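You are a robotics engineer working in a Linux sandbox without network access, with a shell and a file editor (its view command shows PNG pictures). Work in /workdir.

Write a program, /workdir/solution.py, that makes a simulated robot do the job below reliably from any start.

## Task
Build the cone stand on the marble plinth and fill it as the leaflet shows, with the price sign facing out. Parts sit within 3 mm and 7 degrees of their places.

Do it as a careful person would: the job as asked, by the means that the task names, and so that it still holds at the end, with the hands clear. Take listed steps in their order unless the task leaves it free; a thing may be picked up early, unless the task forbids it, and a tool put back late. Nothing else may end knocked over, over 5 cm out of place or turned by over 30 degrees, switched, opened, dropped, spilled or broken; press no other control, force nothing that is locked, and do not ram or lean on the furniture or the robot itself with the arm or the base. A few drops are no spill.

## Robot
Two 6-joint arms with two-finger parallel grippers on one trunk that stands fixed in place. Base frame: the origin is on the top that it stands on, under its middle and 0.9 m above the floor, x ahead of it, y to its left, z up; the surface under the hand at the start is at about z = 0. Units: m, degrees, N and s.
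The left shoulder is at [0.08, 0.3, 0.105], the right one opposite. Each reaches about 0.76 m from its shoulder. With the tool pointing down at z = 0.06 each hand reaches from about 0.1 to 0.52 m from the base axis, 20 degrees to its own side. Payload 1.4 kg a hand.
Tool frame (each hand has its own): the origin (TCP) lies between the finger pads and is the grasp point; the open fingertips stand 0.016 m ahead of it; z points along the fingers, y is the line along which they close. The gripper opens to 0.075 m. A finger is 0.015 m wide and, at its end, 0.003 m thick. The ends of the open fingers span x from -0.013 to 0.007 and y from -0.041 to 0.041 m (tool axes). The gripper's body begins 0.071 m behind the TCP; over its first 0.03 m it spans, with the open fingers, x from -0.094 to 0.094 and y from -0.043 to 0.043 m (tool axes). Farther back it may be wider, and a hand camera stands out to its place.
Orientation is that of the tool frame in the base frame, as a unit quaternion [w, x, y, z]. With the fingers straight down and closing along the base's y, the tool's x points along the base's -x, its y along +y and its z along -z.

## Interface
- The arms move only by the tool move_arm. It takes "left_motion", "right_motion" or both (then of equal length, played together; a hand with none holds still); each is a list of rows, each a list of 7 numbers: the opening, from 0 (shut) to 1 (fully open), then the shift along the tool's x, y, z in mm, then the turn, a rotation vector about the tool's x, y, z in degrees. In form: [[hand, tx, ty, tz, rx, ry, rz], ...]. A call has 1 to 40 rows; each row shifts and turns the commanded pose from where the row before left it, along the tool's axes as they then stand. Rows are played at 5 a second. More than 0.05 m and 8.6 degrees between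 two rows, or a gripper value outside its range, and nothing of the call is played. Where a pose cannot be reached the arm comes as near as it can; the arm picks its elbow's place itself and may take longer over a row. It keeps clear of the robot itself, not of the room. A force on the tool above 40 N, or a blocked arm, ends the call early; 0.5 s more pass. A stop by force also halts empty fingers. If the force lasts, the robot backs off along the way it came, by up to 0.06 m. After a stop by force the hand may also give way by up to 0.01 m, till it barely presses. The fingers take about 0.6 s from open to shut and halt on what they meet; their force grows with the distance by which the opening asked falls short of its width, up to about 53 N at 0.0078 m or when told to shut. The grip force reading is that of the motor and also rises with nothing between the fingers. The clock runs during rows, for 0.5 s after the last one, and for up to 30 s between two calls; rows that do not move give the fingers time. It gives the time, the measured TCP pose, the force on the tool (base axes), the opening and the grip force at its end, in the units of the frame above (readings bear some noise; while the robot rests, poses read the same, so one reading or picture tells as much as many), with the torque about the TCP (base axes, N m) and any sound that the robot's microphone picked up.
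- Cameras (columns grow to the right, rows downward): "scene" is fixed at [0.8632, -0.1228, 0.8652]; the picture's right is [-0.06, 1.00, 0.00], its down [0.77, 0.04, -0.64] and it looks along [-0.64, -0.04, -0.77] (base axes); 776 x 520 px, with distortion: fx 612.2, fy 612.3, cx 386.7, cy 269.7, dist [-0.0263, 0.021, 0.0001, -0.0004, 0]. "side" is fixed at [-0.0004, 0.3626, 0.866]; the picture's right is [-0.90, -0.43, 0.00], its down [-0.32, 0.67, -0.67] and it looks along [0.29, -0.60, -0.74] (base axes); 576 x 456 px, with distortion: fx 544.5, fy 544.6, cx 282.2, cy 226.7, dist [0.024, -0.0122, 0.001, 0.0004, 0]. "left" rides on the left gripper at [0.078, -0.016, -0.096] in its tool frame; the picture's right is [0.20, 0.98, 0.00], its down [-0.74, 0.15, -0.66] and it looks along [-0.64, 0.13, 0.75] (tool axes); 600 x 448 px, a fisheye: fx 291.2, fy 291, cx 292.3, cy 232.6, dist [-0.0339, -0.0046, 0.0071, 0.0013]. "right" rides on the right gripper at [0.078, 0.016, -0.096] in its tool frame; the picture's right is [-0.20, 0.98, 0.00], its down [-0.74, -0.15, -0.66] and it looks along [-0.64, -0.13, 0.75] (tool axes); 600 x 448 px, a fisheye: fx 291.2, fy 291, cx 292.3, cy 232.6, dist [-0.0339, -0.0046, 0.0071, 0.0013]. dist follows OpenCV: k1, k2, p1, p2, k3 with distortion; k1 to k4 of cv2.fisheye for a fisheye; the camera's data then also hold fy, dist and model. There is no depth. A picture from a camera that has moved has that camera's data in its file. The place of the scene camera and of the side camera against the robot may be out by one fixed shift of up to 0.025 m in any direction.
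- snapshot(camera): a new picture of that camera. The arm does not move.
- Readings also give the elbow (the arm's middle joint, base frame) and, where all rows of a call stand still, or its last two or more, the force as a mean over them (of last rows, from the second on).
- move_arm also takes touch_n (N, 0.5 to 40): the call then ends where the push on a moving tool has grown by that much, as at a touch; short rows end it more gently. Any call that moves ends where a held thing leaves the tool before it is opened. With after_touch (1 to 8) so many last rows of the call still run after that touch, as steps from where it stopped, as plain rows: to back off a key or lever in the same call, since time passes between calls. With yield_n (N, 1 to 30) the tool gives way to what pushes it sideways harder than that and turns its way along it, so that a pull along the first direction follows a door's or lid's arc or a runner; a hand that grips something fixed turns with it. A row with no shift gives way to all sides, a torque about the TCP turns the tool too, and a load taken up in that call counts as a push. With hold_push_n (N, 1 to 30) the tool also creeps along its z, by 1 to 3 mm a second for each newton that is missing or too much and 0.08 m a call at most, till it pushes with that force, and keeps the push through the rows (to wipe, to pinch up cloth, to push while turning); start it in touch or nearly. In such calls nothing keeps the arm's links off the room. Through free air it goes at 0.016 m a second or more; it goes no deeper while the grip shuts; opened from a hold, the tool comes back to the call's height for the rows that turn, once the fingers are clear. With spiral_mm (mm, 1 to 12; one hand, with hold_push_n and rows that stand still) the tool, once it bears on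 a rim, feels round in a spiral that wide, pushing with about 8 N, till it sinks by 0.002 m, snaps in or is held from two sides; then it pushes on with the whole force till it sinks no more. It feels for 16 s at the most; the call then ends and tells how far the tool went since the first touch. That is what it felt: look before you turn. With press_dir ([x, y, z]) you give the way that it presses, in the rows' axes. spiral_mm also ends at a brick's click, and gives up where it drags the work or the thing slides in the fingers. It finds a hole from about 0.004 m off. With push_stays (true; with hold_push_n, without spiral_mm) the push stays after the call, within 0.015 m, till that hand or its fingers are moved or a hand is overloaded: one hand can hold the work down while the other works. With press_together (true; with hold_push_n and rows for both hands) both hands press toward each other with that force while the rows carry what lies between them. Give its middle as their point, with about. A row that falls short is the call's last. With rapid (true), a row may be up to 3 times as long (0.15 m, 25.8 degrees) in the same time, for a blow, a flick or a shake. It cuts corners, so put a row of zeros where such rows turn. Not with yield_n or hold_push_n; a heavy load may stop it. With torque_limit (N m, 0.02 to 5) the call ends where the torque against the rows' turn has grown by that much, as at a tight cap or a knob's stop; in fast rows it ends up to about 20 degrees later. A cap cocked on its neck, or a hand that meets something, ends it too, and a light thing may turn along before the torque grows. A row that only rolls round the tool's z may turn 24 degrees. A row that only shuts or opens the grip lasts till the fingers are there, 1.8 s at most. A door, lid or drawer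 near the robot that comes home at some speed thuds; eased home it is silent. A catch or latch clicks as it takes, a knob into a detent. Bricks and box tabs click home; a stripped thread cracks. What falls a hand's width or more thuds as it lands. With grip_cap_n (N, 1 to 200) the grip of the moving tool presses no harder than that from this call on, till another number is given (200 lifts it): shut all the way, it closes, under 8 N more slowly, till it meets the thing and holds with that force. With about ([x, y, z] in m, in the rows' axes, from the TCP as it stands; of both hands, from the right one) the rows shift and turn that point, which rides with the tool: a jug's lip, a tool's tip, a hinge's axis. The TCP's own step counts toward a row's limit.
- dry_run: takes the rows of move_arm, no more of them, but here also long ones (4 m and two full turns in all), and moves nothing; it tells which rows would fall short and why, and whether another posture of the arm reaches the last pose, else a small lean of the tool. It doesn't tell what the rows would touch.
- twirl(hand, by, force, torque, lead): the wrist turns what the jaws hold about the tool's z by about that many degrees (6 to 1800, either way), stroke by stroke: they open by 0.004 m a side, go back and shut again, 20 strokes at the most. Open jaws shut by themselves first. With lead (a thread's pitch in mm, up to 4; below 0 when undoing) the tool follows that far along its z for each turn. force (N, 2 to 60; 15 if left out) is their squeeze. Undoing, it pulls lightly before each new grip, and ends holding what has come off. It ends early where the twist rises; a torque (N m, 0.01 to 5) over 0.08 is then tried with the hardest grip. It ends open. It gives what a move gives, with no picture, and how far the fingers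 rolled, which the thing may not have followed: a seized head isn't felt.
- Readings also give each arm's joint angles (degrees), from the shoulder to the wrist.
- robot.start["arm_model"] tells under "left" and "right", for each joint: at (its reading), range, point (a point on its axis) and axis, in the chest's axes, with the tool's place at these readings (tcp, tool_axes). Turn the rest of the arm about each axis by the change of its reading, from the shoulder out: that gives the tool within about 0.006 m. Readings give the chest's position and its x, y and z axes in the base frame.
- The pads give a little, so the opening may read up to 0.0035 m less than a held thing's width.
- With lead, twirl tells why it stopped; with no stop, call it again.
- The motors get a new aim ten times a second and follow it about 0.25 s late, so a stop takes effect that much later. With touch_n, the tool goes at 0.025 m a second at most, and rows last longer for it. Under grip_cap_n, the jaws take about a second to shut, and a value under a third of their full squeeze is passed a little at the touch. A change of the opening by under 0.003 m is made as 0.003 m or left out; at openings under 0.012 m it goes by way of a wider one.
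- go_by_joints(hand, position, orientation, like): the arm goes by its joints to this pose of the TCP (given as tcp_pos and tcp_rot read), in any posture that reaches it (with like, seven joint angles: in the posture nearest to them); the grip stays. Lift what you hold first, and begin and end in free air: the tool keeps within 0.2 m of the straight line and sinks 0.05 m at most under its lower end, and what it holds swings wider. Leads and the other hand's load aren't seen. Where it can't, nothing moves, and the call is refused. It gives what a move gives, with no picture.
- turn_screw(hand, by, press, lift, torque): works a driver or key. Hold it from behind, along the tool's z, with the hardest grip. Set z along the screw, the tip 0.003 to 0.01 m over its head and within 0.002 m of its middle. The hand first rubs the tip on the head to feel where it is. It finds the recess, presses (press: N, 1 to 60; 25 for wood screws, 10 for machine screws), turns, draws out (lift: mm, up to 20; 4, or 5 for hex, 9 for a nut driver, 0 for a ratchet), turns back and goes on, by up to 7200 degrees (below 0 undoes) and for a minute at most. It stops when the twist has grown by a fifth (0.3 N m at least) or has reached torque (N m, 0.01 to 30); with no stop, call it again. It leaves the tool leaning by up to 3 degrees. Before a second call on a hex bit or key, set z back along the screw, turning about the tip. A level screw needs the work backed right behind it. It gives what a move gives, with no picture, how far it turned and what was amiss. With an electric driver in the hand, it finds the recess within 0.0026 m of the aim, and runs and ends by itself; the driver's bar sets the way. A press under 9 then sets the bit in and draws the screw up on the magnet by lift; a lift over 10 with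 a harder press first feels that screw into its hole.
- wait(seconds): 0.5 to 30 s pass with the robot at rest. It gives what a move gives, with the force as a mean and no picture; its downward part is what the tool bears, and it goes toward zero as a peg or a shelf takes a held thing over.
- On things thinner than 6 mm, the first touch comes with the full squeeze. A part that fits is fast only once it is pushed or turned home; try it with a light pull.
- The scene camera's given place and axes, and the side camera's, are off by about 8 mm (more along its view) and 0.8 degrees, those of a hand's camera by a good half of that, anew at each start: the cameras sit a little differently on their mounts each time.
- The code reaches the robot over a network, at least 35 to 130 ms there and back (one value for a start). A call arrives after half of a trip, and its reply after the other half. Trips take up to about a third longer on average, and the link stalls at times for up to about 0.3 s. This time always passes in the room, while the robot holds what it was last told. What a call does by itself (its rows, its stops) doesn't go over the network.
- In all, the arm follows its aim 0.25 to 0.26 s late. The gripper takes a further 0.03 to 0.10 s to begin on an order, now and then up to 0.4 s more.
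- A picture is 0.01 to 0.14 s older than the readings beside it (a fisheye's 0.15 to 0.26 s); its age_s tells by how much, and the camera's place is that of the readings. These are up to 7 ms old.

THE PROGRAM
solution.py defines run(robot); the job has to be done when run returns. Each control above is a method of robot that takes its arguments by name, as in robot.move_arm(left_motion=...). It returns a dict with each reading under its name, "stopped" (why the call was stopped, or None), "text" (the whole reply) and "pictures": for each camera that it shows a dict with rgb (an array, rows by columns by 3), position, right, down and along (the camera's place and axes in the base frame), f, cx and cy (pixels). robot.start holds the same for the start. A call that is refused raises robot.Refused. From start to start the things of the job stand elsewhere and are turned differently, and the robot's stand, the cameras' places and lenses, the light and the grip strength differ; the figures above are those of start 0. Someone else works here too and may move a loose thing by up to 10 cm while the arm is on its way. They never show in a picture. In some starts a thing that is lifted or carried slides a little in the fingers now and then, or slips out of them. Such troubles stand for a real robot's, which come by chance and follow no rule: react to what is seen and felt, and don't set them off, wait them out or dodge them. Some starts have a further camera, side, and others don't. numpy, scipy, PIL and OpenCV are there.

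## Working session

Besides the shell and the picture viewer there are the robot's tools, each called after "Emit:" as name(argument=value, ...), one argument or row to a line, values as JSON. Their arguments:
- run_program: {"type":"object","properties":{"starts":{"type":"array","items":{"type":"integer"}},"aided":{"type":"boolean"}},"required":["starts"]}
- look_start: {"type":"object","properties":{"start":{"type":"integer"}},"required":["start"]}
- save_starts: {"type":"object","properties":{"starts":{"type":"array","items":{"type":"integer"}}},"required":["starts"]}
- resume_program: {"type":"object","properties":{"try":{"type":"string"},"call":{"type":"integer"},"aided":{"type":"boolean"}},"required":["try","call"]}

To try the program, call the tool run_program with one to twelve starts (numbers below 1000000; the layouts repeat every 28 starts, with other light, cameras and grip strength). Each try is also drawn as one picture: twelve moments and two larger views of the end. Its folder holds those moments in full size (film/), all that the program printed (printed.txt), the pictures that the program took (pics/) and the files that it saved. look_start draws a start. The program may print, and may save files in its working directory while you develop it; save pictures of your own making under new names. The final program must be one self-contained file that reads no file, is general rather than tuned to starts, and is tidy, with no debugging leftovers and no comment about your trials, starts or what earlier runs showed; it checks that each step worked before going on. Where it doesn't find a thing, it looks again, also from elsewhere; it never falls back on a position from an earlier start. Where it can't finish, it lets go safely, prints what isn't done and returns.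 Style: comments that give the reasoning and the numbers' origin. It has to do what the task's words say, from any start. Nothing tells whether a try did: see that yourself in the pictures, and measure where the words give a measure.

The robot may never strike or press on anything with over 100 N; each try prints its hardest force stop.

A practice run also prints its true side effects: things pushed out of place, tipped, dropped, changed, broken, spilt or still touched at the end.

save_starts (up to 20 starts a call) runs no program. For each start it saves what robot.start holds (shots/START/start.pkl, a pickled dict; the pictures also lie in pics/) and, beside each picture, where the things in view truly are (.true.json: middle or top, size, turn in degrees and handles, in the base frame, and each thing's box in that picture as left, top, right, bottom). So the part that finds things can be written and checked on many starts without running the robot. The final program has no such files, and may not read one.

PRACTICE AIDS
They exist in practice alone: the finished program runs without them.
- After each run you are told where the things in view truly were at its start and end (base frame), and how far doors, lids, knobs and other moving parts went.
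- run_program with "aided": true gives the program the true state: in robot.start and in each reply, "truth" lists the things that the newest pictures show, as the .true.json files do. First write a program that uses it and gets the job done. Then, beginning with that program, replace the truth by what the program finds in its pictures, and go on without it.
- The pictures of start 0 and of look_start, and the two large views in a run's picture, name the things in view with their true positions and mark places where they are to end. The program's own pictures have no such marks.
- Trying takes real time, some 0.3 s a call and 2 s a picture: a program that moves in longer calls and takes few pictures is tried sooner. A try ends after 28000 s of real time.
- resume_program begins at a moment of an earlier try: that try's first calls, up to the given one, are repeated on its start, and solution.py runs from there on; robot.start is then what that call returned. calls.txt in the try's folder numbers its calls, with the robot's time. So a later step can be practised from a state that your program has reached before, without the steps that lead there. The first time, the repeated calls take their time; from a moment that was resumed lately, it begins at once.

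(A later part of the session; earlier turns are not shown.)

```bash
cd /workdir && cat src/p4*.py
```

```text
# ---------------------------------------------------------------- seeing

def ramp(value, low, high):
    return np.clip((value - low) / (high - low), 0, 1)


class Picture:
    """A picture, with a map from 0 to about 1 for each colour of the things."""
    CLEAR_DROP = 0.3  # a fall in a colour map that surely is an edge
    EDGE_NOISE = 0.8  # px; more than one sample's scatter, since neighbours err together

    def __init__(self, camera, rgb):
        self.camera = camera
        rgb = rgb.astype(np.float32)
        high, low = rgb.max(2), rgb.min(2)
        grey = rgb[(high > 60) & (high < 250) & (high - low < 0.16 * high)]  # steel, floor, marble
        self.rgb = rgb * (grey.mean() / grey.mean(0)) if len(grey) > 2000 else rgb
        smooth = cv2.GaussianBlur(self.rgb, (0, 0), 0.7)
        high, low = smooth.max(2), smooth.min(2)
        r, g, b = np.moveaxis(smooth / (high + 8)[..., None], -1, 0)
        level = max(np.percentile(low, 93), 150)
        self.colours = np.stack([
            ramp(np.log((low + 8) / level), -1.5, 0.3) * 1.3,
            1 - ramp(high / level, 0.15, 0.55),
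            ramp(r - g, 0.04, 0.15) * ramp(g - b, 0.03, 0.16) * ramp(g - b, 0.43, 0.33),
            ramp(r - g, 0.06, 0.16) * ramp(r - g, 0.55, 0.45) * ramp(g - b, 0.08, 0.01) * ramp(high / level, 0.15, 0.3),
            ramp(r - g, 0.42, 0.58) * ramp(g - b, 0.2, 0.1),
            ramp(g - b, 0.3, 0.45) * ramp(r - g, 0.42, 0.3) * ramp(r - g, -0.08, 0.04),
            ramp(g - r, 0.12, 0.35) * ramp(g - b, 0.05, 0.2)], -1).astype(np.float32)

    def colour_at(self, points, colours):
        """The colour maps at points of the camera's frame; NaN outside the picture."""
        pixels = self.camera.project(points)
        inside = self.camera.covers(pixels)
        u, v = np.moveaxis(np.where(inside[..., None], pixels + 0.5, 0).astype(int), -1, 0)
        return np.where(inside, self.colours[v, u, colours], np.nan)

    def contrast(self, shape, poses, width, pick):
        """For many poses at once: how much of the outline has its colour inside, and not outside,
        at a distance of so many pixels."""
        eye = inv(poses)[..., :3, 3]
        points, across, showing = shape.outline(eye, pick)
        step = across * (width / self.camera.focal[0] * norm(points - eye[..., None, :], axis=-1))[..., None]
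        inner, outer = (self.colour_at(moved(poses, points + way * step), shape.colours[pick])
                        for way in (-1, 1))
        return np.nansum(np.clip((inner - outer) / (2 * self.CLEAR_DROP), -0.5, 1) * showing, -1)

    def edge_offsets(self, points, steps, colours, reach):
        """How many steps from each point its edge lies (NaN if none is within reach), and
        whether its colour is there before the point, and beyond it.

        The colour map picks the edge, or else, as for wood before wood, a sharp change of shade.
        The picture's own steepest change then places it finely."""
        offsets = np.arange(-reach - 2, reach + 2.1, 0.5)
        pixels = self.camera.project(points[:, None] + offsets[:, None] * steps[:, None])
        rows = np.arange(len(points))
        profile = np.zeros(pixels.shape[:2], np.float32)
        for colour in np.unique(colours):
            profile[colours == colour] = cv2.remap(self.colours[..., colour], pixels[colours == colour],
                                                   None, cv2.INTER_LINEAR)
        shades = cv2.remap(self.rgb, pixels, None, cv2.INTER_CUBIC)
        change = norm(shades[:, :-2] - shades[:, 2:], axis=-1)
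        sharpness = change[:, 2:-2] / (norm(shades[:, 3:-3], axis=-1) + 60) * (profile[:, :-6] > 0.5)
        drop = np.maximum(profile[:, :-6] - profile[:, 6:], np.minimum(sharpness * 2.2, 0.6 * self.CLEAR_DROP + sharpness / 10))
        best = np.argmax(drop * np.exp(-0.5 * (offsets[3:-3] / reach) ** 2), 1)
        near = np.clip(best[:, None] + 2 + np.arange(-2, 3), 1, change.shape[1] - 2)
        peak = near[rows, change[rows[:, None], near].argmax(1)]
        before, at, after = (change[rows, peak + i] for i in (-1, 0, 1))
        fine = np.clip(0.5 * (before - after) / np.minimum(before - 2 * at + after, -1e-3), -1, 1)
        found = drop[rows, best] > 0.35 * self.CLEAR_DROP
        return (np.where(found, offsets[peak + 1] + 0.5 * fine, np.nan),
                profile[:, offsets < 0].max(1) > 0.4, profile[:, offsets > 1].min(1) > 0.4)


def edge_jacobian(camera, points, across, eye):
    """How many pixels each edge sample moves across itself for a step of the thing."""
    return np.c_[across, np.cross(points, across)] * (camera.focal[0] / norm(points - eye, axis=1))[:, None]


class Fit:
    """A shape's outline fitted to a picture, from an expected pose in the camera's frame.

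    pose, information: the result, and how well the picture alone fixes it.
    expected, matched: how many samples should show, and how many of these lie on an edge.
    blind: how many of the others have the thing's colour on both sides, and so tell little.
    absent: the share of all that lacks this colour."""

    def __init__(self, picture, shape, expected_pose, cov, visible):
        self.picture, self.shape = picture, shape
        self.pose, self.information = expected_pose, np.zeros((6, 6))
        self.matched, self.blind, self.absent = 0, 0, 1
        self.pick = visible(expected_pose)
        if len(self.pick) >= 12:
            self.scatter(cov)
            self.pick = visible(self.pose)
        self.expected = len(self.pick)
        if self.expected >= 12:
            self.refine(expected_pose, inv(cov))

    @property
    def share(self):
        return self.matched / max(self.expected - self.blind / 2, 12)

    def edges(self):
        eye = inv(self.pose)[:3, 3]
        points, across, showing = self.shape.outline(eye, self.pick)
        return points, across, showing, edge_jacobian(self.picture.camera, points, across, eye)

    def scatter(self, cov):
        """Tries many poses and closes in on the best, until the outline is within a pixel or two."""
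        J, pick = self.edges()[3], self.pick[::len(self.pick) // 90 + 1]
        weight, mean = inv(cov), np.zeros(6)
        for _ in range(8):
            blur = np.sqrt(dot(J @ cov, J).mean())
            if blur < 1.2:
                break
            steps = RANDOM.multivariate_normal(mean, 1.5 * cov, int(min(150 * blur, 1500)), method='cholesky')
            scores = self.picture.contrast(self.shape, self.pose @ motion(steps), np.clip(0.6 * blur, 1.5, 7), pick)
            best = steps[np.argsort(0.25 * dot(steps @ weight, steps) - scores)[:16]]
            mean, cov = best.mean(0), 0.9 * np.cov(best.T) + 0.05 * cov
        self.pose = self.pose @ motion(mean)

    def refine(self, expected_pose, weight):
        """Robust least squares on the edges' offsets. Two more unknowns widen the whole outline,
        which would otherwise pass for nearness: blur, by about 0.3 px, and the shade round a dark
        patch, by about 0.6 mm."""
        prior = np.eye(8)
        prior[:6, :6] = weight
        for reach in (5, 4, 3, 2, 2):
            points, across, showing, J = self.edges()
            px_per_mm, colours = norm(J[:, :3], axis=1), self.shape.colours[self.pick]
            steps = across / px_per_mm[:, None] @ self.pose[:3, :3].T
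            offsets, inside, outside = self.picture.edge_offsets(moved(self.pose, points), steps, colours, reach)
            found = showing & ~np.isnan(offsets)
            shade = 0.6 * px_per_mm * (colours == DARK) * dot(across, self.shape.edges[self.pick, 6:9])
            J, offsets = np.c_[J, np.full(len(J), 0.3), shade][found], offsets[found]
            pull, step = prior @ np.r_[step_between(self.pose, expected_pose), 0, 0], np.zeros(8)
            for scale in np.array([2, 1, 0.6, 0.5]) * max(1, reach / 2.5):
                trust = 1 / (1 + ((offsets - J @ step) / scale) ** 2) / Picture.EDGE_NOISE ** 2
                normal = (J.T * trust) @ J
                step = np.linalg.solve(normal + prior, J.T @ (trust * offsets) + pull)
            self.pose = self.pose @ motion(step[:6])
        found[found] = abs(offsets - J @ step) < np.hypot(1, J[:, 7])
        self.matched, self.blind, self.absent = found.sum(), (inside & outside & ~found).sum(), 1 - inside.mean()
        sharp = normal[:6, :6] - normal[:6, 6:] @ np.linalg.solve((normal + prior)[6:, 6:], normal[6:, :6])
        self.information = np.linalg.solve(np.eye(6) + sharp @ self.shape.roughness, sharp)
        # The filter has its own prior, so it gets the pose with this fit's prior taken out again.
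        away = step_between(expected_pose, self.pose)
        self.seen = self.pose @ motion(np.linalg.solve(sharp + 0.05 * weight, weight @ away))


class Scene:
    """Everything on the table: the two arms and the things, known or not yet."""
    POLE = np.array([(0, 0, z, 50 if z < 100 else 25) for z in range(25, 700, 35)], float)
    SELF_GAP = 25
    TABLE = np.array([[60, -760], [640, 660]])  # where things may be: what the arms can reach

    def __init__(self, start):
        self.belief = Belief()
        self.arms = [Arm(self.belief, side, start) for side in ('right', 'left')]
        self.overview = FixedCamera(self.belief, 'scene', start['pictures']['scene'])
        self.things, self.keep_out = [], []

    def new(self, name, shape, flat=False):
        self.things.append(Thing(self.belief, name, shape, flat))
        return self.things[-1]

    def solids(self, without=()):
        return [(solid, thing.pose @ solid.frame) for thing in self.things
                if thing.known and thing not in without for solid in thing.shape.solids]

    def cargo(self, carrier):
        return [thing for thing in self.things if thing.carrier is carrier and thing.local is not None]

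    def in_sight(self, camera, view, points, solids, balls):
        """Which points (base frame) the camera at this pose has in its picture and unhidden."""
        seen = camera.covers(camera.project(moved(inv(view), points)))
        eye = view[:3, 3]
        rays, centres = points[seen] - eye, balls[:, :3] - eye
        apart = norm(centres, axis=1) > balls[:, 3] + 25  # leaves out the camera's own housing
        along = np.clip(rays @ centres[apart].T / dot(rays, rays)[:, None], 0, 1)
        misses = norm(along[..., None] * rays[:, None] - centres[apart], axis=2) - balls[apart, 3]
        seen[seen] = misses.min(1) > 1.5
        for solid, frame in solids:
            if seen.any():
                back = inv(frame)
                seen[seen] = ~solid.blocks(moved(back, eye[None])[0], moved(back, points[seen]))
        return seen

    def visible(self, camera, view, shape, T, solids, balls):
        """The numbers of the edge samples that show, of a shape at the pose T."""
        points, _, showing = shape.outline((inv(T) @ view)[:3, 3])
        own = [(solid, T @ solid.frame) for solid in shape.solids]
        return np.flatnonzero(showing)[self.in_sight(camera, view, moved(T, points[showing]), own + solids, balls)]

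    def robot_balls(self):
        return np.vstack([arm.balls() for arm in self.arms] + [self.POLE])

    def fit(self, picture, thing, expected, cov):
        camera, solids, balls = picture.camera, self.solids([thing]), self.robot_balls()
        return Fit(picture, thing.shape, expected, cov,
                   lambda T: self.visible(camera, camera.pose, thing.shape, camera.pose @ T, solids, balls))

    def clearance(self, balls, without):
        """The least distance from some balls to the things."""
        return min((solid.distance(moved(inv(frame), balls[:, :3])) - balls[:, 3]).min()
                   for solid, frame in self.solids(without))

    def study(self, picture, subjects=()):
        """Tracks the known things in a picture, and searches it for the others and for the missed.

        Returns the things that showed. A thing that merely fits badly counts as missed only if
        it is among the subjects of the picture, since chance views are often poor."""
        seen = set()
        for thing in self.things:
            if thing.known:
                thing.loosen(thing.leeway / (25 if thing.held else 80))  # keeps the filter open to news
                if self.track(picture, thing, thing in subjects):
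                    seen.add(thing)
                    thing.misses, thing.confirmed = 0, True
        for thing in self.things:
            astray = thing.misses + (thing in subjects) > 1 or not (thing.confirmed or thing.carrier)
            if astray and not thing.held and self.detect(picture, thing):
                for each in [thing, *self.cargo(thing)]:
                    each.misses, each.confirmed = 0, False
        return seen

    def track(self, picture, thing, insist):
        """Corrects the belief by a thing's outline near its believed place; True if it is there."""
        camera, belief = picture.camera, self.belief
        expected, cov = belief.doubt(camera, thing)
        if not camera.resolves(thing.shape, expected):
            return False
        fit = self.fit(picture, thing, expected, cov)
        if fit.expected < 20:
            return False
        if fit.share < 0.6 or belief.surprise(camera, thing, fit) > 25:
            enough = 30 if insist else max(0.4 * thing.shape.outline(inv(expected)[:3, 3])[2].sum(), 30)
            if fit.expected < enough and not insist:
                return False
            enough = max(enough, fit.matched * (0.95 if fit.share > 0.7 else 1.2))  # only a better fit will do
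            for times in (1, 3, 8)[:1 + insist + (insist and thing.held)]:  # it may have been nudged, or have slid
                wide = self.fit(picture, thing, expected, cov + thing.scatter(times * thing.leeway))
                if wide.share > 0.7 and wide.matched >= enough:
                    thing.loosen(times * thing.leeway)
                    fit = wide
                    break
            else:
                thing.misses += fit.share < 0.45 and (insist or fit.absent > 0.6)
                return False
        belief.correct(camera, thing, fit)
        return True

    def detect(self, picture, thing):
        """Looks for a thing anywhere in a picture, and puts it there if it is found: first in its
        seats or lying at rest, then, if it has been seen before, also leaning on something."""
        camera = picture.camera
        staying = self.fit(picture, thing, *self.belief.doubt(camera, thing)).matched if thing.known else 0
        for lean in (0, 20)[:1 + (not thing.flat and (thing.known or thing.last_spot is not None))]:
            guesses = self.guesses(picture, thing, lean)
            guesses += [seat.pose for seat in thing.seats if seat.carrier.known and not lean]
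            # The outline may hardly tell the two ways round apart.
            guesses += [shift(*T[:3, 3]) @ HALF_TURN @ pose(T[:3, :3], np.zeros(3)) for T in guesses]
            tries = [(*self.weigh(picture, thing, T, 4 + lean / 3), T) for T in guesses]
            score, fit, T = max(tries, key=lambda one: one[0], default=(0, None, None))
            if score > 0 and fit.matched > 1.25 * staying:
                before = thing.carrier, thing.local, self.belief.cov.copy()
                thing.put(None, T, spread((100, 100, 0.1), (0.03, 0.03, 30)) if thing.flat
                          else spread((50, 50, 6 + lean / 3), (8 + lean / 2, 8 + lean / 2, 30)))
                if self.belief.surprise(camera, thing, fit) < 30:
                    self.belief.correct(camera, thing, fit)
                    return True
                thing.carrier, thing.local, self.belief.cov = before
        return False

    def weigh(self, picture, thing, guess, degrees):
        """Fits a thing, and what it carries, near a guessed pose. Returns a score, which is above
        zero if it is there, and the fit."""
        camera, shape = picture.camera, thing.shape
        expected = inv(camera.pose) @ guess
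        if not camera.resolves(shape, expected):
            return 0, None
        fit = self.fit(picture, thing, expected, np.diag(spread(degrees * (shape.size / 160 + 0.5), degrees) ** 2))
        whole = shape.outline(inv(fit.pose)[:3, 3])[2].sum()
        if fit.matched < max((0.6 if thing.flat else 0.74) * fit.expected, 0.4 * whole, 25):
            return 0, None
        pixels = camera.project(moved(fit.pose, fit.edges()[0]))
        breadth = np.sqrt(np.linalg.eigvalsh(np.cov(pixels.T))[0])  # seen edge-on, it would fit any straight edge
        if breadth < 3.5 + shape.size / 100 or not self.is_filled(picture, thing, fit):
            return 0, None
        fits = [fit] + [self.fit(picture, load, fit.pose @ load.local, np.diag(spread(1.5, 1) ** 2))
                        for load in self.cargo(thing)]
        matched, expected = sum(one.matched for one in fits), sum(one.expected for one in fits)
        return (2 * matched - expected) * (matched > 0.62 * expected), fit

    def is_filled(self, picture, thing, fit):
        """Whether a fitted outline has the thing's colour all over, and is not that of its like."""
        camera = picture.camera
        points = moved(camera.pose @ fit.pose, thing.shape.balls[:, :3])
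        for other in self.things:
            if other is not thing and other.known and not other.misses and other.shape.colour == thing.shape.colour:
                if norm(other.pose[:3, 3] - (camera.pose @ fit.pose)[:3, 3]) < 0.25 * min(thing.shape.size, other.shape.size):
                    return False
        points = points[self.in_sight(camera, camera.pose, points, self.solids([thing]), self.robot_balls())]
        colours = picture.colour_at(moved(inv(camera.pose), points), thing.shape.colour)
        return len(points) > 0 and (colours > 0.5).mean() > 0.5

    def guesses(self, picture, thing, lean):
        """Poses in which the thing may rest, leaning by about so many degrees; the likeliest first.

        Each guess puts a random point of the thing under a random pixel of its colour. A few
        inner points weed out most guesses, and the outline ranks the rest."""
        camera, shape = picture.camera, thing.shape
        view, eye = camera.pose, camera.pose[:3, 3]
        levels = [0] if thing.flat else [0, BOARD_TOP] + [0, BOARD_TOP, HOLDER_TOP] * (thing.last_spot is not None)
        pixels = np.argwhere(picture.colours[::3, ::3, shape.colour] > 0.75)[:, ::-1] * 3
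        rays = camera.rays(RANDOM.permutation(pixels)[:1500]) @ view[:3, :3].T
        rays = rays[rays[:, 2] < -0.1]
        spots = eye + rays * ((max(levels) + 25 - eye[2]) / rays[:, 2:])
        rays = rays[self.on_table(spots) & self.in_sight(camera, view, spots, self.solids([thing]), self.robot_balls())]
        if len(rays) < 8:
            return []
        count = min(300 * len(rays), 30000)
        body = RANDOM.permutation(shape.balls[:, :3])
        poses = (turn(Z, RANDOM.uniform(0, 2 * np.pi, count)) @ turn(X, RANDOM.normal(0, lean * DEG, count))
                 @ turn(Z, RANDOM.uniform(0, 2 * np.pi, count)) @ RANDOM.choice(shape.rests, count))
        sunk = moved(poses, body[:30])[..., 2].min(1) if lean else 0
        poses[:, 2, 3] += RANDOM.choice(levels, count) - np.minimum(sunk, 0)
        anchors, rays = moved(poses, RANDOM.choice(body, count)[:, None])[:, 0], RANDOM.choice(rays, count)
        poses[:, :3, 3] += eye + rays * ((anchors[:, 2:] - eye[2]) / rays[:, 2:]) - anchors
        poses = poses[self.on_table(poses[:, :3, 3]) & camera.resolves(shape, inv(view) @ poses)]
        filled = np.nansum(picture.colour_at(moved(inv(view) @ poses, body[:16]), shape.colour) > 0.6, -1)
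        poses = poses[np.argsort(-filled)[:6000]]
        scores = picture.contrast(shape, inv(view) @ poses, np.clip(shape.size / 30, 4, 9),
                                  slice(None, None, len(shape.edges) // 130 + 1))
        guesses = []
        for T in poses[np.argsort(-scores)[:60]]:
            if all(norm(moved(T, body[:16]) - moved(other, body[:16]), axis=1).mean() > shape.size / 6
                   for other in guesses):
                guesses.append(T)
        return guesses[:4]

    def on_table(self, points):
        return ((points[:, :2] > self.TABLE[0]) & (points[:, :2] < self.TABLE[1])).all(1)
```

```bash
cd /workdir && sed -n 138,250p src/p2_shapes.py
```

```text
    rests: the poses in which it lies or stands on a surface at z = 0.
    symmetries: the turns that leave it looking the same.
    roughness: how far (mm) even a perfect fit of this model may be off."""

    def __init__(self, colour, solids, edges, rests=(EYE,), symmetries=(EYE,), roughness=0.15):
        self.colour, self.solids = colour, solids
        self.size = norm(solids[0].high - solids[0].low)
        self.roughness = np.diag(spread(roughness, 1.5 * roughness / self.size / DEG) ** 2)
        self.edges = np.vstack(edges)
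        self.when, self.colours = self.edges[:, 9:].T.astype(int)
        # An edge that runs away from the eye is short in the picture, so fewer of its samples count.
        self.dither = np.arange(len(self.edges)) * 0.618 % 1 * 0.7
        self.rests, self.symmetries = np.array(rests), np.array(symmetries)
        self.balls = solids[0].balls()

    def outline(self, eye, pick=slice(None)):
        """The edge samples as seen from an eye in the shape's frame: their points, the directions
        across them that lead away from their colour, and whether they face the eye."""
        points, face, wall = np.split(self.edges[pick, :9], 3, 1)
        ray = unit(points - eye[..., None, :])
        a, b = dot(ray, face), dot(ray, wall)
        across = unit(abs(a)[..., None] * wall - (np.sign(a) * b)[..., None] * face)
        showing = np.choose(self.when[pick], [(a < 0) != (b < 0), a < -0.2, a < -0.04, (a > -0.04) & (b < 0)])
        return np.broadcast_to(points, ray.shape), across, showing & (np.hypot(a, b) > self.dither[pick])


class ConeShape(Shape):
    """A paper cone with a white band and snacks on top; z runs from the tip to the rim."""
    SLOPE, TIP, RIM, TOP = 0.2195, -66.5, 50.5, 66.5  # heights from the middle of the whole
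    RIM_RADIUS = 28

    def __init__(self, colour):
        body = Solid([mirrored([(self.radius(self.TIP), self.TIP), (self.RIM_RADIUS, self.RIM),
                                (19, self.TOP)])], frame=ON_EDGE)
        heights = np.r_[np.arange(self.TIP + 4, 31, 3.5), 42, 45, 48]
        flanks = np.zeros((2 * len(heights), 11))
        flanks[:, 2], flanks[:, 1], flanks[:, 10] = np.repeat(heights, 2), np.tile([1, -1], len(heights)), colour
        self.flank_count = len(flanks)
        lean = np.arctan(self.SLOPE)
        lying = shift(0, 0, self.radius(0) * np.cos(lean)) @ turn(Y, 90 * DEG - lean)
        super().__init__(colour, [body], [flanks, self.hoop(34, 1, colour), self.hoop(39, -1, colour),
                                          self.hoop(self.RIM, 1, colour)],
                         [lying, shift(0, 0, -self.TIP)], turn(Z, np.arange(0, 360, 15) * DEG), 0.5)

    def radius(self, height):
        return self.RIM_RADIUS + self.SLOPE * (height - self.RIM)

    def hoop(self, height, way, colour):
        """Samples on a circle where the paper's colour ends, going up (way = 1) or down."""
        out = np.c_[disc(1)[::2], np.zeros(32)]
        return np.c_[out * self.radius(height) + height * Z, unit(out - self.SLOPE * Z),
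                     way * unit(out * self.SLOPE + Z), np.full(32, WITH_FACE), np.full(32, colour)]

    def outline(self, eye, pick=slice(None)):
        """The two flanks run where the sight lines graze the cone, so they move with the eye."""
        points, across, showing = (np.array(part) for part in super().outline(eye, pick))
        flank = np.arange(len(self.edges))[pick] < self.flank_count
        side, height = self.edges[pick][flank][:, 1:3].T
        x, y, z = np.moveaxis(eye[..., None, :], -1, 0)
        cosine = self.radius(z) / np.maximum(np.hypot(x, y), 1e-6)
        angle = np.arctan2(y, x) + side * np.arccos(np.clip(cosine, -1, 1))
        out = np.stack([np.cos(angle), np.sin(angle), 0 * angle], -1)
        points[..., flank, :] = out * self.radius(height)[:, None] + np.outer(height, Z)
        across[..., flank, :] = unit(out - self.SLOPE * Z)
        showing[..., flank] = abs(cosine) < 0.9
        return points, across, showing


HALF_TURN = turn(Z, np.pi)
PLINTH_TOP = 22
SLOT_X, ROW_Y, CONE_PITCH, SIGN_Y = 115, 14, 68, -40  # the plinth's holes; the sign's side is -y
UPRIGHT_FOOT, UPRIGHT_SHOULDER = -30.25, 25.75  # heights of the upright's ledges above its middle
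SIGN_FOOT = -12.25


def plinth_shape():
    body = Solid([oblong(270, 116, corner=4), oblong(24.8, 6.8, 0, SIGN_Y)]
                 + [oblong(6.8, 40.8, x, ROW_Y) for x in (-SLOT_X, SLOT_X)]
                 + [disc(7, x, ROW_Y) for x in (-CONE_PITCH, 0, CONE_PITCH)],
                 PLINTH_TOP, shift(0, 0, PLINTH_TOP / 2))
    return Shape(WHITE, [body], [solid_edges(body, 9, WHITE, faces=[1], when=WITH_FACE),
                                 solid_edges(body, 4, WHITE, range(1, 7), [1], WITH_FACE)])


def upright_shape():
    along = np.linspace(-1, 1, 21)
    waist = np.c_[19.3 + 8.7 * along ** 2, np.linspace(UPRIGHT_FOOT, UPRIGHT_SHOULDER, 21)]
    body = Solid([mirrored([(20, -43.75), (20, UPRIGHT_FOOT), *waist, (14, UPRIGHT_SHOULDER), (14, 43.75)])],
                 6, ON_EDGE)
    return Shape(PINK, [body], [solid_edges(body, 2.5, PINK), corner_edges(body, PINK)],
                 [shift(0, 0, 3) @ ON_EDGE], [EYE, HALF_TURN])


def shelf_shape():
    body = Solid([oblong(260, 58, corner=10)] + [disc(21, x) for x in (-CONE_PITCH, 0, CONE_PITCH)]
                 + [oblong(6.8, 28.8, x) for x in (-SLOT_X, SLOT_X)], 8)
    return Shape(WHITE, [body], [solid_edges(body, 6, WHITE, range(4)),
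                                 solid_edges(body, 4, WHITE, (4, 5), when=WITH_FACE)],
                 [shift(0, 0, 4)], [EYE, HALF_TURN, turn(X, np.pi), turn(Y, np.pi)])


def sign_shape():
    """The text is on a black panel on the face that looks along -y. The panel's wooden frame is
    1.5 mm wide and looks black too in shade, so the middle of the frame serves as its edge."""
    body = Solid([mirrored([(12, -25.75), (12, SIGN_FOOT), (29, SIGN_FOOT), (29, 25.75)])], 6, ON_EDGE)
    wood = solid_edges(body, 2.2, WOOD)
    wood[(wood[:, 1] < 0) & (wood[:, 2] > SIGN_FOOT - 0.1), 9] = WITHOUT_FACE
    panel = ring_edges(oblong(56.5, 36.5, 0, 6.75), 2.2, ON_EDGE, 3, 1, DARK, EVEN_GLANCING)
    return Shape(WOOD, [body], [wood, corner_edges(body, WOOD), panel],
                 [shift(0, 0, 3) @ turn(X, way * 90 * DEG) for way in (1, -1)], roughness=0.25)
```

```bash
cd /workdir && cat src/p5*.py src/p6*.py
```

```text
# ---------------------------------------------------------------- planning

BACK_OFF = 45  # a hand comes to a grasp, and leaves it, along this much of its own z


class Grasps:
    """The ways to pinch a shape: tool poses in its frame, with the widths and a cost for each."""

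    def __init__(self, shape, families):
        """A family is (point, closing axis, angles of the fingers from straight down, cost)."""
        solid, tools, widths, costs = shape.solids[0], [], [], []
        for point, closing, angles, cost in families:
            # The greatest depths let the tips skim over the table for a plate that lies flat.
            for angle, way, depth in itertools.product(angles, (1, -1), (3, 9, 12.5, 15, 18)[:5 if solid.thickness else 3]):
                y, z = way * closing, rotation(angle * DEG * closing) @ -Z
                tool = pose(np.array([np.cross(y, z), y, z]).T, point - depth * z)
                width = self.width(solid, inv(solid.frame) @ tool, depth)
                palm = hand_balls('left', 0)[2 * len(FINGER):]
                if width and (solid.distance(moved(inv(solid.frame) @ tool, palm[:, :3])) > palm[:, 3] + 4).all():
                    tools.append(tool)
                    widths.append(width)
                    costs.append(cost + 0.5 * (depth - 3))  # the very tips hold less well
        self.tools, self.widths, self.costs = np.array(tools), np.array(widths), np.array(costs)

    @staticmethod
    def width(solid, tool, depth):
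        """The gap at which the fingers meet the solid; None if they would not meet it near their
        tips, or with less than 30 mm² of a pad."""
        along, back, _ = np.array(FINGER_SECTIONS).T
        face = np.array([(x, 0, z) for z in np.arange(15, -50, -2.0)
                         for x in np.arange(7.5, np.interp(-z, -along, back), -2.0)])
        halves = np.arange(1, GAP_OPEN / 2, 0.5)
        inside = solid.distance(moved(tool, face[:, None] + np.outer(halves, Y))) < 0
        widths = 2 * (inside * halves).max(1)
        near = norm(face - depth * Z, axis=1) < 13
        touching = near & (widths > max(widths.max() - 1.5, 0))
        return widths.max() if 4 * touching.sum() >= (30 if solid.thickness else 1) else None


TAKING, LEAVING = 6, 4  # what each finger has to spare as the hand comes for a thing, or leaves it


def opening(width, spare):
    return np.minimum(width + 2 * spare, GAP_OPEN)


class Planner:
    """Clearance, paths, views and grasps for one arm among the things as they are now believed.

    without: things to leave out. alone: the other arm will be out of the way by then."""
    LEVERS = np.array([600, 600, 500, 260, 220, 140])  # how far a joint's radian moves the hand

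    def __init__(self, scene, arm, without=(), alone=False):
        self.scene, self.arm = scene, arm
        self.load = moved_balls(arm.held.local, arm.held.shape.balls) if arm.held else np.zeros((0, 4))
        self.solids = [(solid, inv(frame)) for solid, frame in scene.solids([arm.held, *without])]
        self.solids += [(solid, inv(solid.frame)) for solid in scene.keep_out]
        other = scene.arms[arm is scene.arms[0]]
        # The robot refuses to come within about 4 cm of itself.
        bulk = arm_balls(other.frames)[:3] if alone else np.vstack([other.balls()[2 * len(FINGER):], [*other.pose[:3, 3], 25]])
        self.robot = np.vstack([bulk, scene.POLE]) + [0, 0, 0, 30]

    def clearance(self, postures, gap, loaded=True):
        """The least distance to anything in each posture; gap is one number or one for each."""
        frames = link_frames(self.arm.base, postures)
        hand = np.tile(hand_balls(self.arm.side, 0), (len(postures), 1, 1))
        hand[:, :len(FINGER), 1] += np.reshape(gap, (-1, 1)) / 2
        hand[:, len(FINGER):2 * len(FINGER), 1] -= np.reshape(gap, (-1, 1)) / 2
        hand[:, 2 * len(FINGER):, 3] += 2
        hand[..., :3] = moved(frames[:, 6], hand[..., :3])
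        links = arm_balls(frames) + [0, 0, 0, 5]
        bulky = np.concatenate([hand[:, 2 * len(FINGER):], hand[:, [1, len(FINGER) + 1]]], 1)
        balls = np.concatenate([hand, links[:, 4:]] + [moved_balls(frames[:, 6], self.load)] * loaded, 1)
        least = np.minimum((balls[..., 2] - balls[..., 3]).min(1), self.apart(bulky, links[:, :7]) - self.scene.SELF_GAP)
        least = np.minimum(least, self.apart(np.concatenate([bulky, links[:, 9:]], 1), self.robot[None]))
        for solid, back in self.solids:
            near = solid.box_distance(moved(back, frames[:, 6, :3, 3])) < 330
            points, radii = moved(back, balls[near, :, :3]), balls[near, :, 3]
            distances = solid.box_distance(points) - radii
            close = distances < 40
            distances[close] = solid.distance(points[close]) - radii[close]
            least[near] = np.minimum(least[near], distances.min(1))
        return least

    @staticmethod
    def apart(these, those):
        squares = (dot(these[..., :3], these[..., :3])[..., None] + dot(those[..., :3], those[..., :3])[:, None]
                   - 2 * these[..., :3] @ np.swapaxes(those[..., :3], 1, 2))
        return (np.sqrt(abs(squares)) - these[..., 3:] - those[:, None, :, 3]).min((1, 2))

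    def between(self, a, b, step_mm):
        return np.linspace(a, b, int(norm((b - a) * self.LEVERS) / step_mm) + 2)

    def route(self, goal, gap, margin):
        """Postures from the present one to the goal, straight between them (RRT-connect), or None.

        Near its two ends a path need only keep the clearance that these have."""
        start = self.arm.posture(self.arm.pose)
        ends = np.array([start, goal])
        tight = np.minimum(self.clearance(ends, gap) - 1.5, margin)

        def free(a, b):
            postures = self.between(a, b, 14)
            away = norm((postures[:, None] - ends) * self.LEVERS, axis=2)
            needed = np.minimum((tight + 0.12 * np.maximum(away - 15, 0)).min(1), margin)
            return all((self.clearance(postures[i::4], gap) > needed[i::4]).all() for i in range(min(4, len(postures))))

        trees = [[(start, None)], [(goal, None)]]

        def grow(tree, target, reach):
            nearest = min(tree, key=lambda node: norm((node[0] - target) * self.LEVERS))
            share = min(1, reach / (norm((target - nearest[0]) * self.LEVERS) + 1e-9))
            posture = nearest[0] + share * (target - nearest[0])
            if free(nearest[0], posture):
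                tree.append((posture, nearest))
                return tree[-1]

        def branch(node):
            return branch(node[1]) + [node[0]] if node else []

        if free(start, goal):
            return [start, goal]
        for count in range(1000):
            mine, theirs = trees[count % 2], trees[1 - count % 2]
            target = np.clip(RANDOM.normal(ends[RANDOM.integers(2)] - [0, 0.3, 0, 0, 0, 0], 0.5),
                             JOINT_LOW + 8 * DEG, JOINT_HIGH - 8 * DEG)
            target[2] = max(target[2], -55 * DEG)
            node = grow(mine, target, RANDOM.choice([40, 120, 250]))
            joint = node and grow(theirs, node[0], np.inf)
            if joint:
                path = (branch(node) + branch(joint)[-2::-1])[::1 if mine is trees[0] else -1]
                break
        else:
            return None
        for _ in range(25):  # cuts corners
            if len(path) > 2:
                i, j = np.sort(RANDOM.choice(len(path) - 1, 2, replace=False))
                a, b = (path[k] + RANDOM.choice([0, 0.5, 1]) * (path[k + 1] - path[k]) for k in (i, j))
                if free(a, b):
                    path = path[:i + 1] + [a, b] + path[j + 1:]
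                    path = path[:1] + [b for a, b in zip(path, path[1:]) if norm(b - a) > 1e-6]
        return path

    def views(self, target, distances, margin, count=32):
        """Free postures in which the camera has the target above or between the fingertips."""
        size = 5000
        rise = np.arcsin(RANDOM.uniform(0.25, 1, size))
        aims = (shift(*target) @ turn(Z, RANDOM.uniform(0, 2 * np.pi, size)) @ turn(Y, np.pi / 2 + rise)
                @ shift(0, 0, -RANDOM.uniform(*distances, size)) @ turn(Z, RANDOM.uniform(0, 2 * np.pi, size))
                @ turn(X, RANDOM.uniform(-24, -6, size) * DEG) @ turn(Y, RANDOM.uniform(-18, 18, size) * DEG))
        postures = self.arm.posture(aims @ inv(self.arm.camera.mount))
        postures = postures[self.arm.room(postures) > 5 * DEG][:400]
        if len(postures):
            postures = postures[self.clearance(postures, self.arm.gap) > margin]
        return postures[:count]

    def outlook(self, posture):
        """The joints' frames, the camera's pose and the robot's balls in a posture."""
        frames = link_frames(self.arm.base, posture)
        other = self.scene.arms[self.arm is self.scene.arms[0]]
        balls = np.vstack([moved_balls(frames[6], hand_balls(self.arm.side, self.arm.gap)), arm_balls(frames),
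                           moved_balls(frames[6], self.load), other.balls(), self.scene.POLE])
        return frames, frames[6] @ self.arm.camera.mount, balls

    def lesson(self, posture, things):
        """How much a picture of these things from a posture would teach the filter, in nats."""
        camera, cov = self.arm.camera, self.scene.belief.cov
        frames, view, balls = self.outlook(posture)
        rows = [np.zeros((1, len(cov)))]
        for thing in things:
            T = thing.pose
            pick = self.scene.visible(camera, view, thing.shape, T, self.scene.solids([thing, self.arm.held]), balls)
            if len(pick) >= 25:
                eye = (inv(T) @ view)[:3, 3]
                J = edge_jacobian(camera, *thing.shape.outline(eye, pick)[:2], eye)
                rows.append(np.linalg.qr(J, 'r') / Picture.EDGE_NOISE @ adjoint(inv(T))
                            @ (thing.sensitivity(len(cov)) - camera.sensitivity(len(cov), frames)))
        H = np.vstack(rows)
        return 0.5 * np.linalg.slogdet(np.eye(len(H)) + H @ cov @ H.T)[1]

    def coverage(self, posture, points):
        """The share of these points that the camera would see from a posture."""
        _, view, balls = self.outlook(posture)
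        return self.scene.in_sight(self.arm.camera, view, points, self.scene.solids([self.arm.held]), balls).mean()

    def merits(self, tools, widths, spare, rise):
        """Scores tool poses for taking or leaving a thing that goes straight up by `rise`.

        Above zero is fit for use: about 10 for plenty of room, less as joints or things come close."""
        ways = np.stack([tools, tools @ shift(0, 0, -BACK_OFF / 2), tools @ shift(0, 0, -BACK_OFF),
                         shift(0, 0, rise / 2) @ tools, shift(0, 0, rise) @ tools], 1)
        postures = self.arm.posture(ways)
        merit = np.minimum(self.arm.room(postures).min(1) / DEG - 2, 10)
        merit[merit <= 0] = -np.inf
        for way, slack in enumerate([0, 0, 3, 0, 3]):
            left = merit > -10
            if left.any():
                gaps = opening(widths[left], spare) if way < 3 else widths[left]
                merit[left] = np.minimum(merit[left], 2 * (self.clearance(postures[left, way], gaps, False) - slack))
        return np.where(merit > -10, merit, -np.inf)

    def best_tools(self, shape, at, tools, widths, spare, rise):
        """For each grasp, its best merit and tool pose over the symmetries of a thing at a pose."""
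        options = at @ shape.symmetries[:, None] @ tools
        merit = self.merits(options.reshape(-1, 4, 4), np.tile(widths, len(options)), spare, rise).reshape(options.shape[:2])
        merit -= 2 * (1 + options[..., 2, 2])  # a leaning hand is a little less sure
        for failed in self.arm.setbacks[-4:]:  # what went wrong once is better done another way
            apart = (options - failed)[..., :3, :] / [0.5, 0.5, 0.5, 60]
            merit -= 5 * np.exp(-(apart ** 2).sum((-1, -2)))
        best, each = merit.argmax(0), np.arange(len(tools))
        return merit[best, each], options[best, each]


def standard_grasps(upright, shelf, sign, cones):
    """Cheapest are the grasps that hold firmly and that the hand's own camera sees well."""
    fan = np.arange(-105, 106, 15)
    upright.grasps = Grasps(upright, [(24 * Z, Y, fan, 0), (36 * Z, X, fan, 1), (-3 * Z, X, (-90, 90), 4)])
    shelf.grasps = Grasps(shelf, [(x * X, Y, fan[2:-2], abs(x) / 15) for x in (-34, 0, 34)])
    sign.grasps = Grasps(sign, [(17 * Z, X, fan, 0), (8 * Z, X, fan, 0.5), (15 * Z, Y, fan, 0), (21 * Z, Y, fan[4:-4], 0)])
    grasps = Grasps(cones[0], [(height * Z, Y, range(0, 136, 15), cost)
                               for height, cost in ((44, 1), (34, 0), (20, 1), (0, 3), (-20, 6))])
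    for cone in cones:
        cone.grasps = grasps



# ---------------------------------------------------------------- moving and looking

class Mover:
    """Drives the arms and their cameras, and keeps the scene up to date."""
    # Spots on the table whose surroundings cover it.
    SPOTS = np.array([(470, -130), (260, -40), (290, -400), (430, 250), (500, 80), (450, 470), (300, -220),
                      (230, 200), (280, -600), (560, 330), (480, -480), (150, -100), (260, 480)])

    def __init__(self, robot):
        self.robot, self.scene = robot, Scene(robot.start)
        self.arms = self.scene.arms
        self.watcher = None  # an arm that looks on while the other works

    def other(self, arm):
        return self.arms[arm is self.arms[0]]

    def order(self, control, **arguments):
        try:
            reply = control(**arguments)
        except self.robot.Refused as refusal:
            raise Trouble(f'the robot refused: {refusal}')
        for arm in self.arms:
            arm.take(reply)
        return reply

    def play(self, arm, commands, rest=2, **options):
        """Plays commanded poses, a row each, then rows at rest. Returns why it stopped, if it did."""
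        commands = [arm.command, *commands]
        commands[1:] = [T for a, b in zip(commands, commands[1:]) for T in straight(a, b, 45, 8.4)[1:]]  # a row's limits
        commands += commands[-1:] * rest
        for first in range(0, len(commands) - 1, 40):
            part = commands[first:first + 41]
            rows = [[float(arm.grip), *(step_between(a, b) / spread(1, 1)).tolist()] for a, b in zip(part, part[1:])]
            reply = self.order(self.robot.move_arm, **{arm.side + '_motion': rows}, **options)
            stop = reply['stopped'] or ('out of reach' if 'out of reach' in reply['text'] else None)
            arm.command = arm.read if stop else part[-1]  # after a stop the robot goes on from where it is
            if stop and arm.held:
                self.order(self.robot.wait, seconds=1.5)  # empty fingers need a second to shut
            if arm.held and arm.gap < 2:
                thing, arm.held = arm.held, None
                thing.lose()
                raise Trouble(f'the {thing.name} slipped out of the fingers')
            if stop:
                return stop

    def set_gap(self, arm, gap, **options):
        arm.grip = gap / GAP_OPEN
        self.play(arm, [], rest=4, **options)

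    def relax(self, arm):
        """Takes the command back to where the tool is, so that it stops pushing."""
        self.play(arm, straight(arm.command, arm.read)[1:], rest=1)
        arm.strain(3)

    def travel(self, arm, goal, margin=15):
        """Goes round all that is known to a posture."""
        planner = Planner(self.scene, arm)
        gap = max(arm.gap, arm.grip * GAP_OPEN)
        path = planner.route(goal, gap, margin) or planner.route(goal, gap, 0.6 * margin)
        if not path:
            raise Trouble(f'no free way for the {arm.side} arm')
        commands = []
        for a, b in zip(path, path[1:]):
            steps = planner.between(a, b, 16 if arm.held else 20)[1:]
            commands += [arm.reading_for(posture) for posture in [*steps, b]]  # pauses at corners
        stop = self.play(arm, [*straight(arm.command, arm.reading_for(path[0]))[1:], *commands])
        if arm.held:
            arm.held.loosen(arm.held.leeway / 3)
        if stop:
            raise Trouble(f'the {arm.side} arm stopped on its way: {stop}')
        # Summed over many rows, the robot's command drifts from this copy of it. In free air the
        # reading scatters round the command, so it sets the copy right little by little.
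        arm.command = arm.command @ motion(step_between(arm.command, arm.read) / 5)

    def glide(self, arm, tool, step_mm=7, **options):
        """Moves the tool straight to a true pose nearby.

        The soft joints lag behind their command by about the same amount there as here, so the
        command moves by just the change that the readings are to make."""
        posture = arm.posture(tool)
        if arm.room(posture) < 0:
            raise Trouble(f'the {arm.side} arm cannot reach where it should go')
        goal = arm.reading_for(posture)
        command = pose(arm.command[:3, :3] @ arm.read[:3, :3].T @ goal[:3, :3],
                       arm.command[:3, 3] - arm.read[:3, 3] + goal[:3, 3])
        return self.play(arm, straight(arm.command, command, step_mm)[1:], **options)

    def steer(self, arm, aim, points, tolerance, subjects):
        """Brings the tool to aim(), a pose that hangs on what is believed, looking as it goes.

        The joints stick and slip by some 0.2 degrees, so each move ends about a millimetre off,
        at random: it is repeated until these points of the tool happen to be within tolerance.
        Returns the things that the last pictures showed."""
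        def error():
            tool = aim()
            return max(norm((moved(tool, points) - moved(arm.pose, points)) * [1, 1, 0.6], axis=1).max(),
                       0.5 * tolerance * norm(step_between(arm.pose, tool)[3:]) / DEG)

        free_lag = (arm.command - arm.read)[:3, 3]
        for _ in range(3):
            for attempt in range(7):
                if error() < tolerance * (1 + 0.08 * attempt):
                    break
                stop = self.glide(arm, aim())
                if stop or norm((arm.command - arm.read)[:3, 3] - free_lag) > 12:  # about 12 N
                    self.relax(arm)
                    raise Trouble(f'the {arm.side} hand is held up: {stop or "something is in its way"}')
            seen = self.look_on(arm, subjects)
            if error() < 1.5 * tolerance or not all(self.is_sure(thing) for thing in subjects):
                break
        return seen

    @staticmethod
    def is_sure(thing):
        """Whether a thing can be relied on to be where it is believed; one poor picture is forgiven."""
        return thing.known and thing.confirmed and thing.misses < 2

    def park(self, arm):
        """Folds an empty arm up at its own side, out of the other's way."""
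        posture = np.array([65 if arm.side == 'left' else -65, -25, 10, -45, 0, 0]) * DEG
        if arm is self.watcher:
            self.watcher = None
        if not arm.held and abs(arm.posture(arm.pose) - posture).max() > 8 * DEG:
            self.travel(arm, posture)

    def look(self, camera, subjects=()):
        """Takes a picture and studies it; returns the things that showed."""
        shot = self.robot.snapshot(camera=camera.name)['pictures'][camera.name]
        return self.scene.study(Picture(camera, shot['rgb']), subjects)

    def look_on(self, arm, subjects):
        """Looks at an arm's work with its own camera, and with the watcher's if there is one."""
        seen = self.look(arm.camera, subjects)
        return seen | self.look(self.watcher.camera, subjects) if self.watcher else seen

    def go_to_view(self, arm, target, distances, worth, margin=20):
        """Goes to the view of a point that is worth most, the nearer first if all else is equal."""
        planner, here = Planner(self.scene, arm), arm.posture(arm.pose)
        postures = planner.views(target, distances, margin)
        values = [worth(planner, posture) - norm((posture - here) * planner.LEVERS) / 1500 for posture in postures]
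        for best in np.argsort(values)[::-1][:3]:
            try:
                self.travel(arm, postures[best], margin)
                return True
            except Trouble as trouble:
                print(trouble)
        return False

    def inspect(self, arm, things, distances=(140, 250)):
        """Looks at things from where that teaches most; returns the things that showed."""
        target = np.mean([moved(thing.pose, thing.shape.balls[:, :3]).mean(0) for thing in things], 0)
        if self.go_to_view(arm, target, distances, lambda planner, posture: planner.lesson(posture, things)):
            return self.look(arm.camera, things[:1])
        return set()

    def arm_for(self, spot, rank=0):
        """The arm that is nearest to a spot (or the farther one), once the other has made room."""
        arm = sorted(self.arms, key=lambda arm: norm(arm.base[:2, 3] - spot[:2]))[rank]
        self.park(self.other(arm))
        return arm

    def survey(self, spot):
        """Takes a picture of a spot's surroundings."""
        arm = self.arm_for(spot)
        patch = np.c_[np.vstack([disc(radius, *spot)[::4] for radius in (50, 110, 170)]), np.full(48, 30)]
        if self.go_to_view(arm, np.r_[spot, 20], (260, 400),
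                           lambda planner, posture: 10 * planner.coverage(posture, patch), 25):
            self.look(arm.camera)

    def overlook(self):
        for arm in self.arms:
            self.park(arm)
        self.look(self.scene.overview)

    def locate(self, thing):
        """Makes sure by a close look where a thing is. If it is not where it was, the search
        begins with the overview and goes on round that place, in ever wider circles."""
        last = thing.pose[:2, 3] if thing.known else thing.last_spot
        spots = sorted(self.SPOTS, key=lambda spot: norm(spot - last))
        for count, spot in enumerate([None, last, last, *spots[:4], None, last, *spots]):
            for attempt in range(4):
                again = count % 4 == 3 and not attempt  # a poor view may have missed it where it is
                if thing.known and (thing.misses < 2 or again):
                    if thing in self.inspect(self.arm_for(thing.pose[:3, 3], int(attempt == 2)), [thing]):
                        return
            thing.misses = max(thing.misses, 2)
            self.overlook() if spot is None else self.survey(spot)
        raise Trouble(f'the {thing.name} cannot be found')
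```

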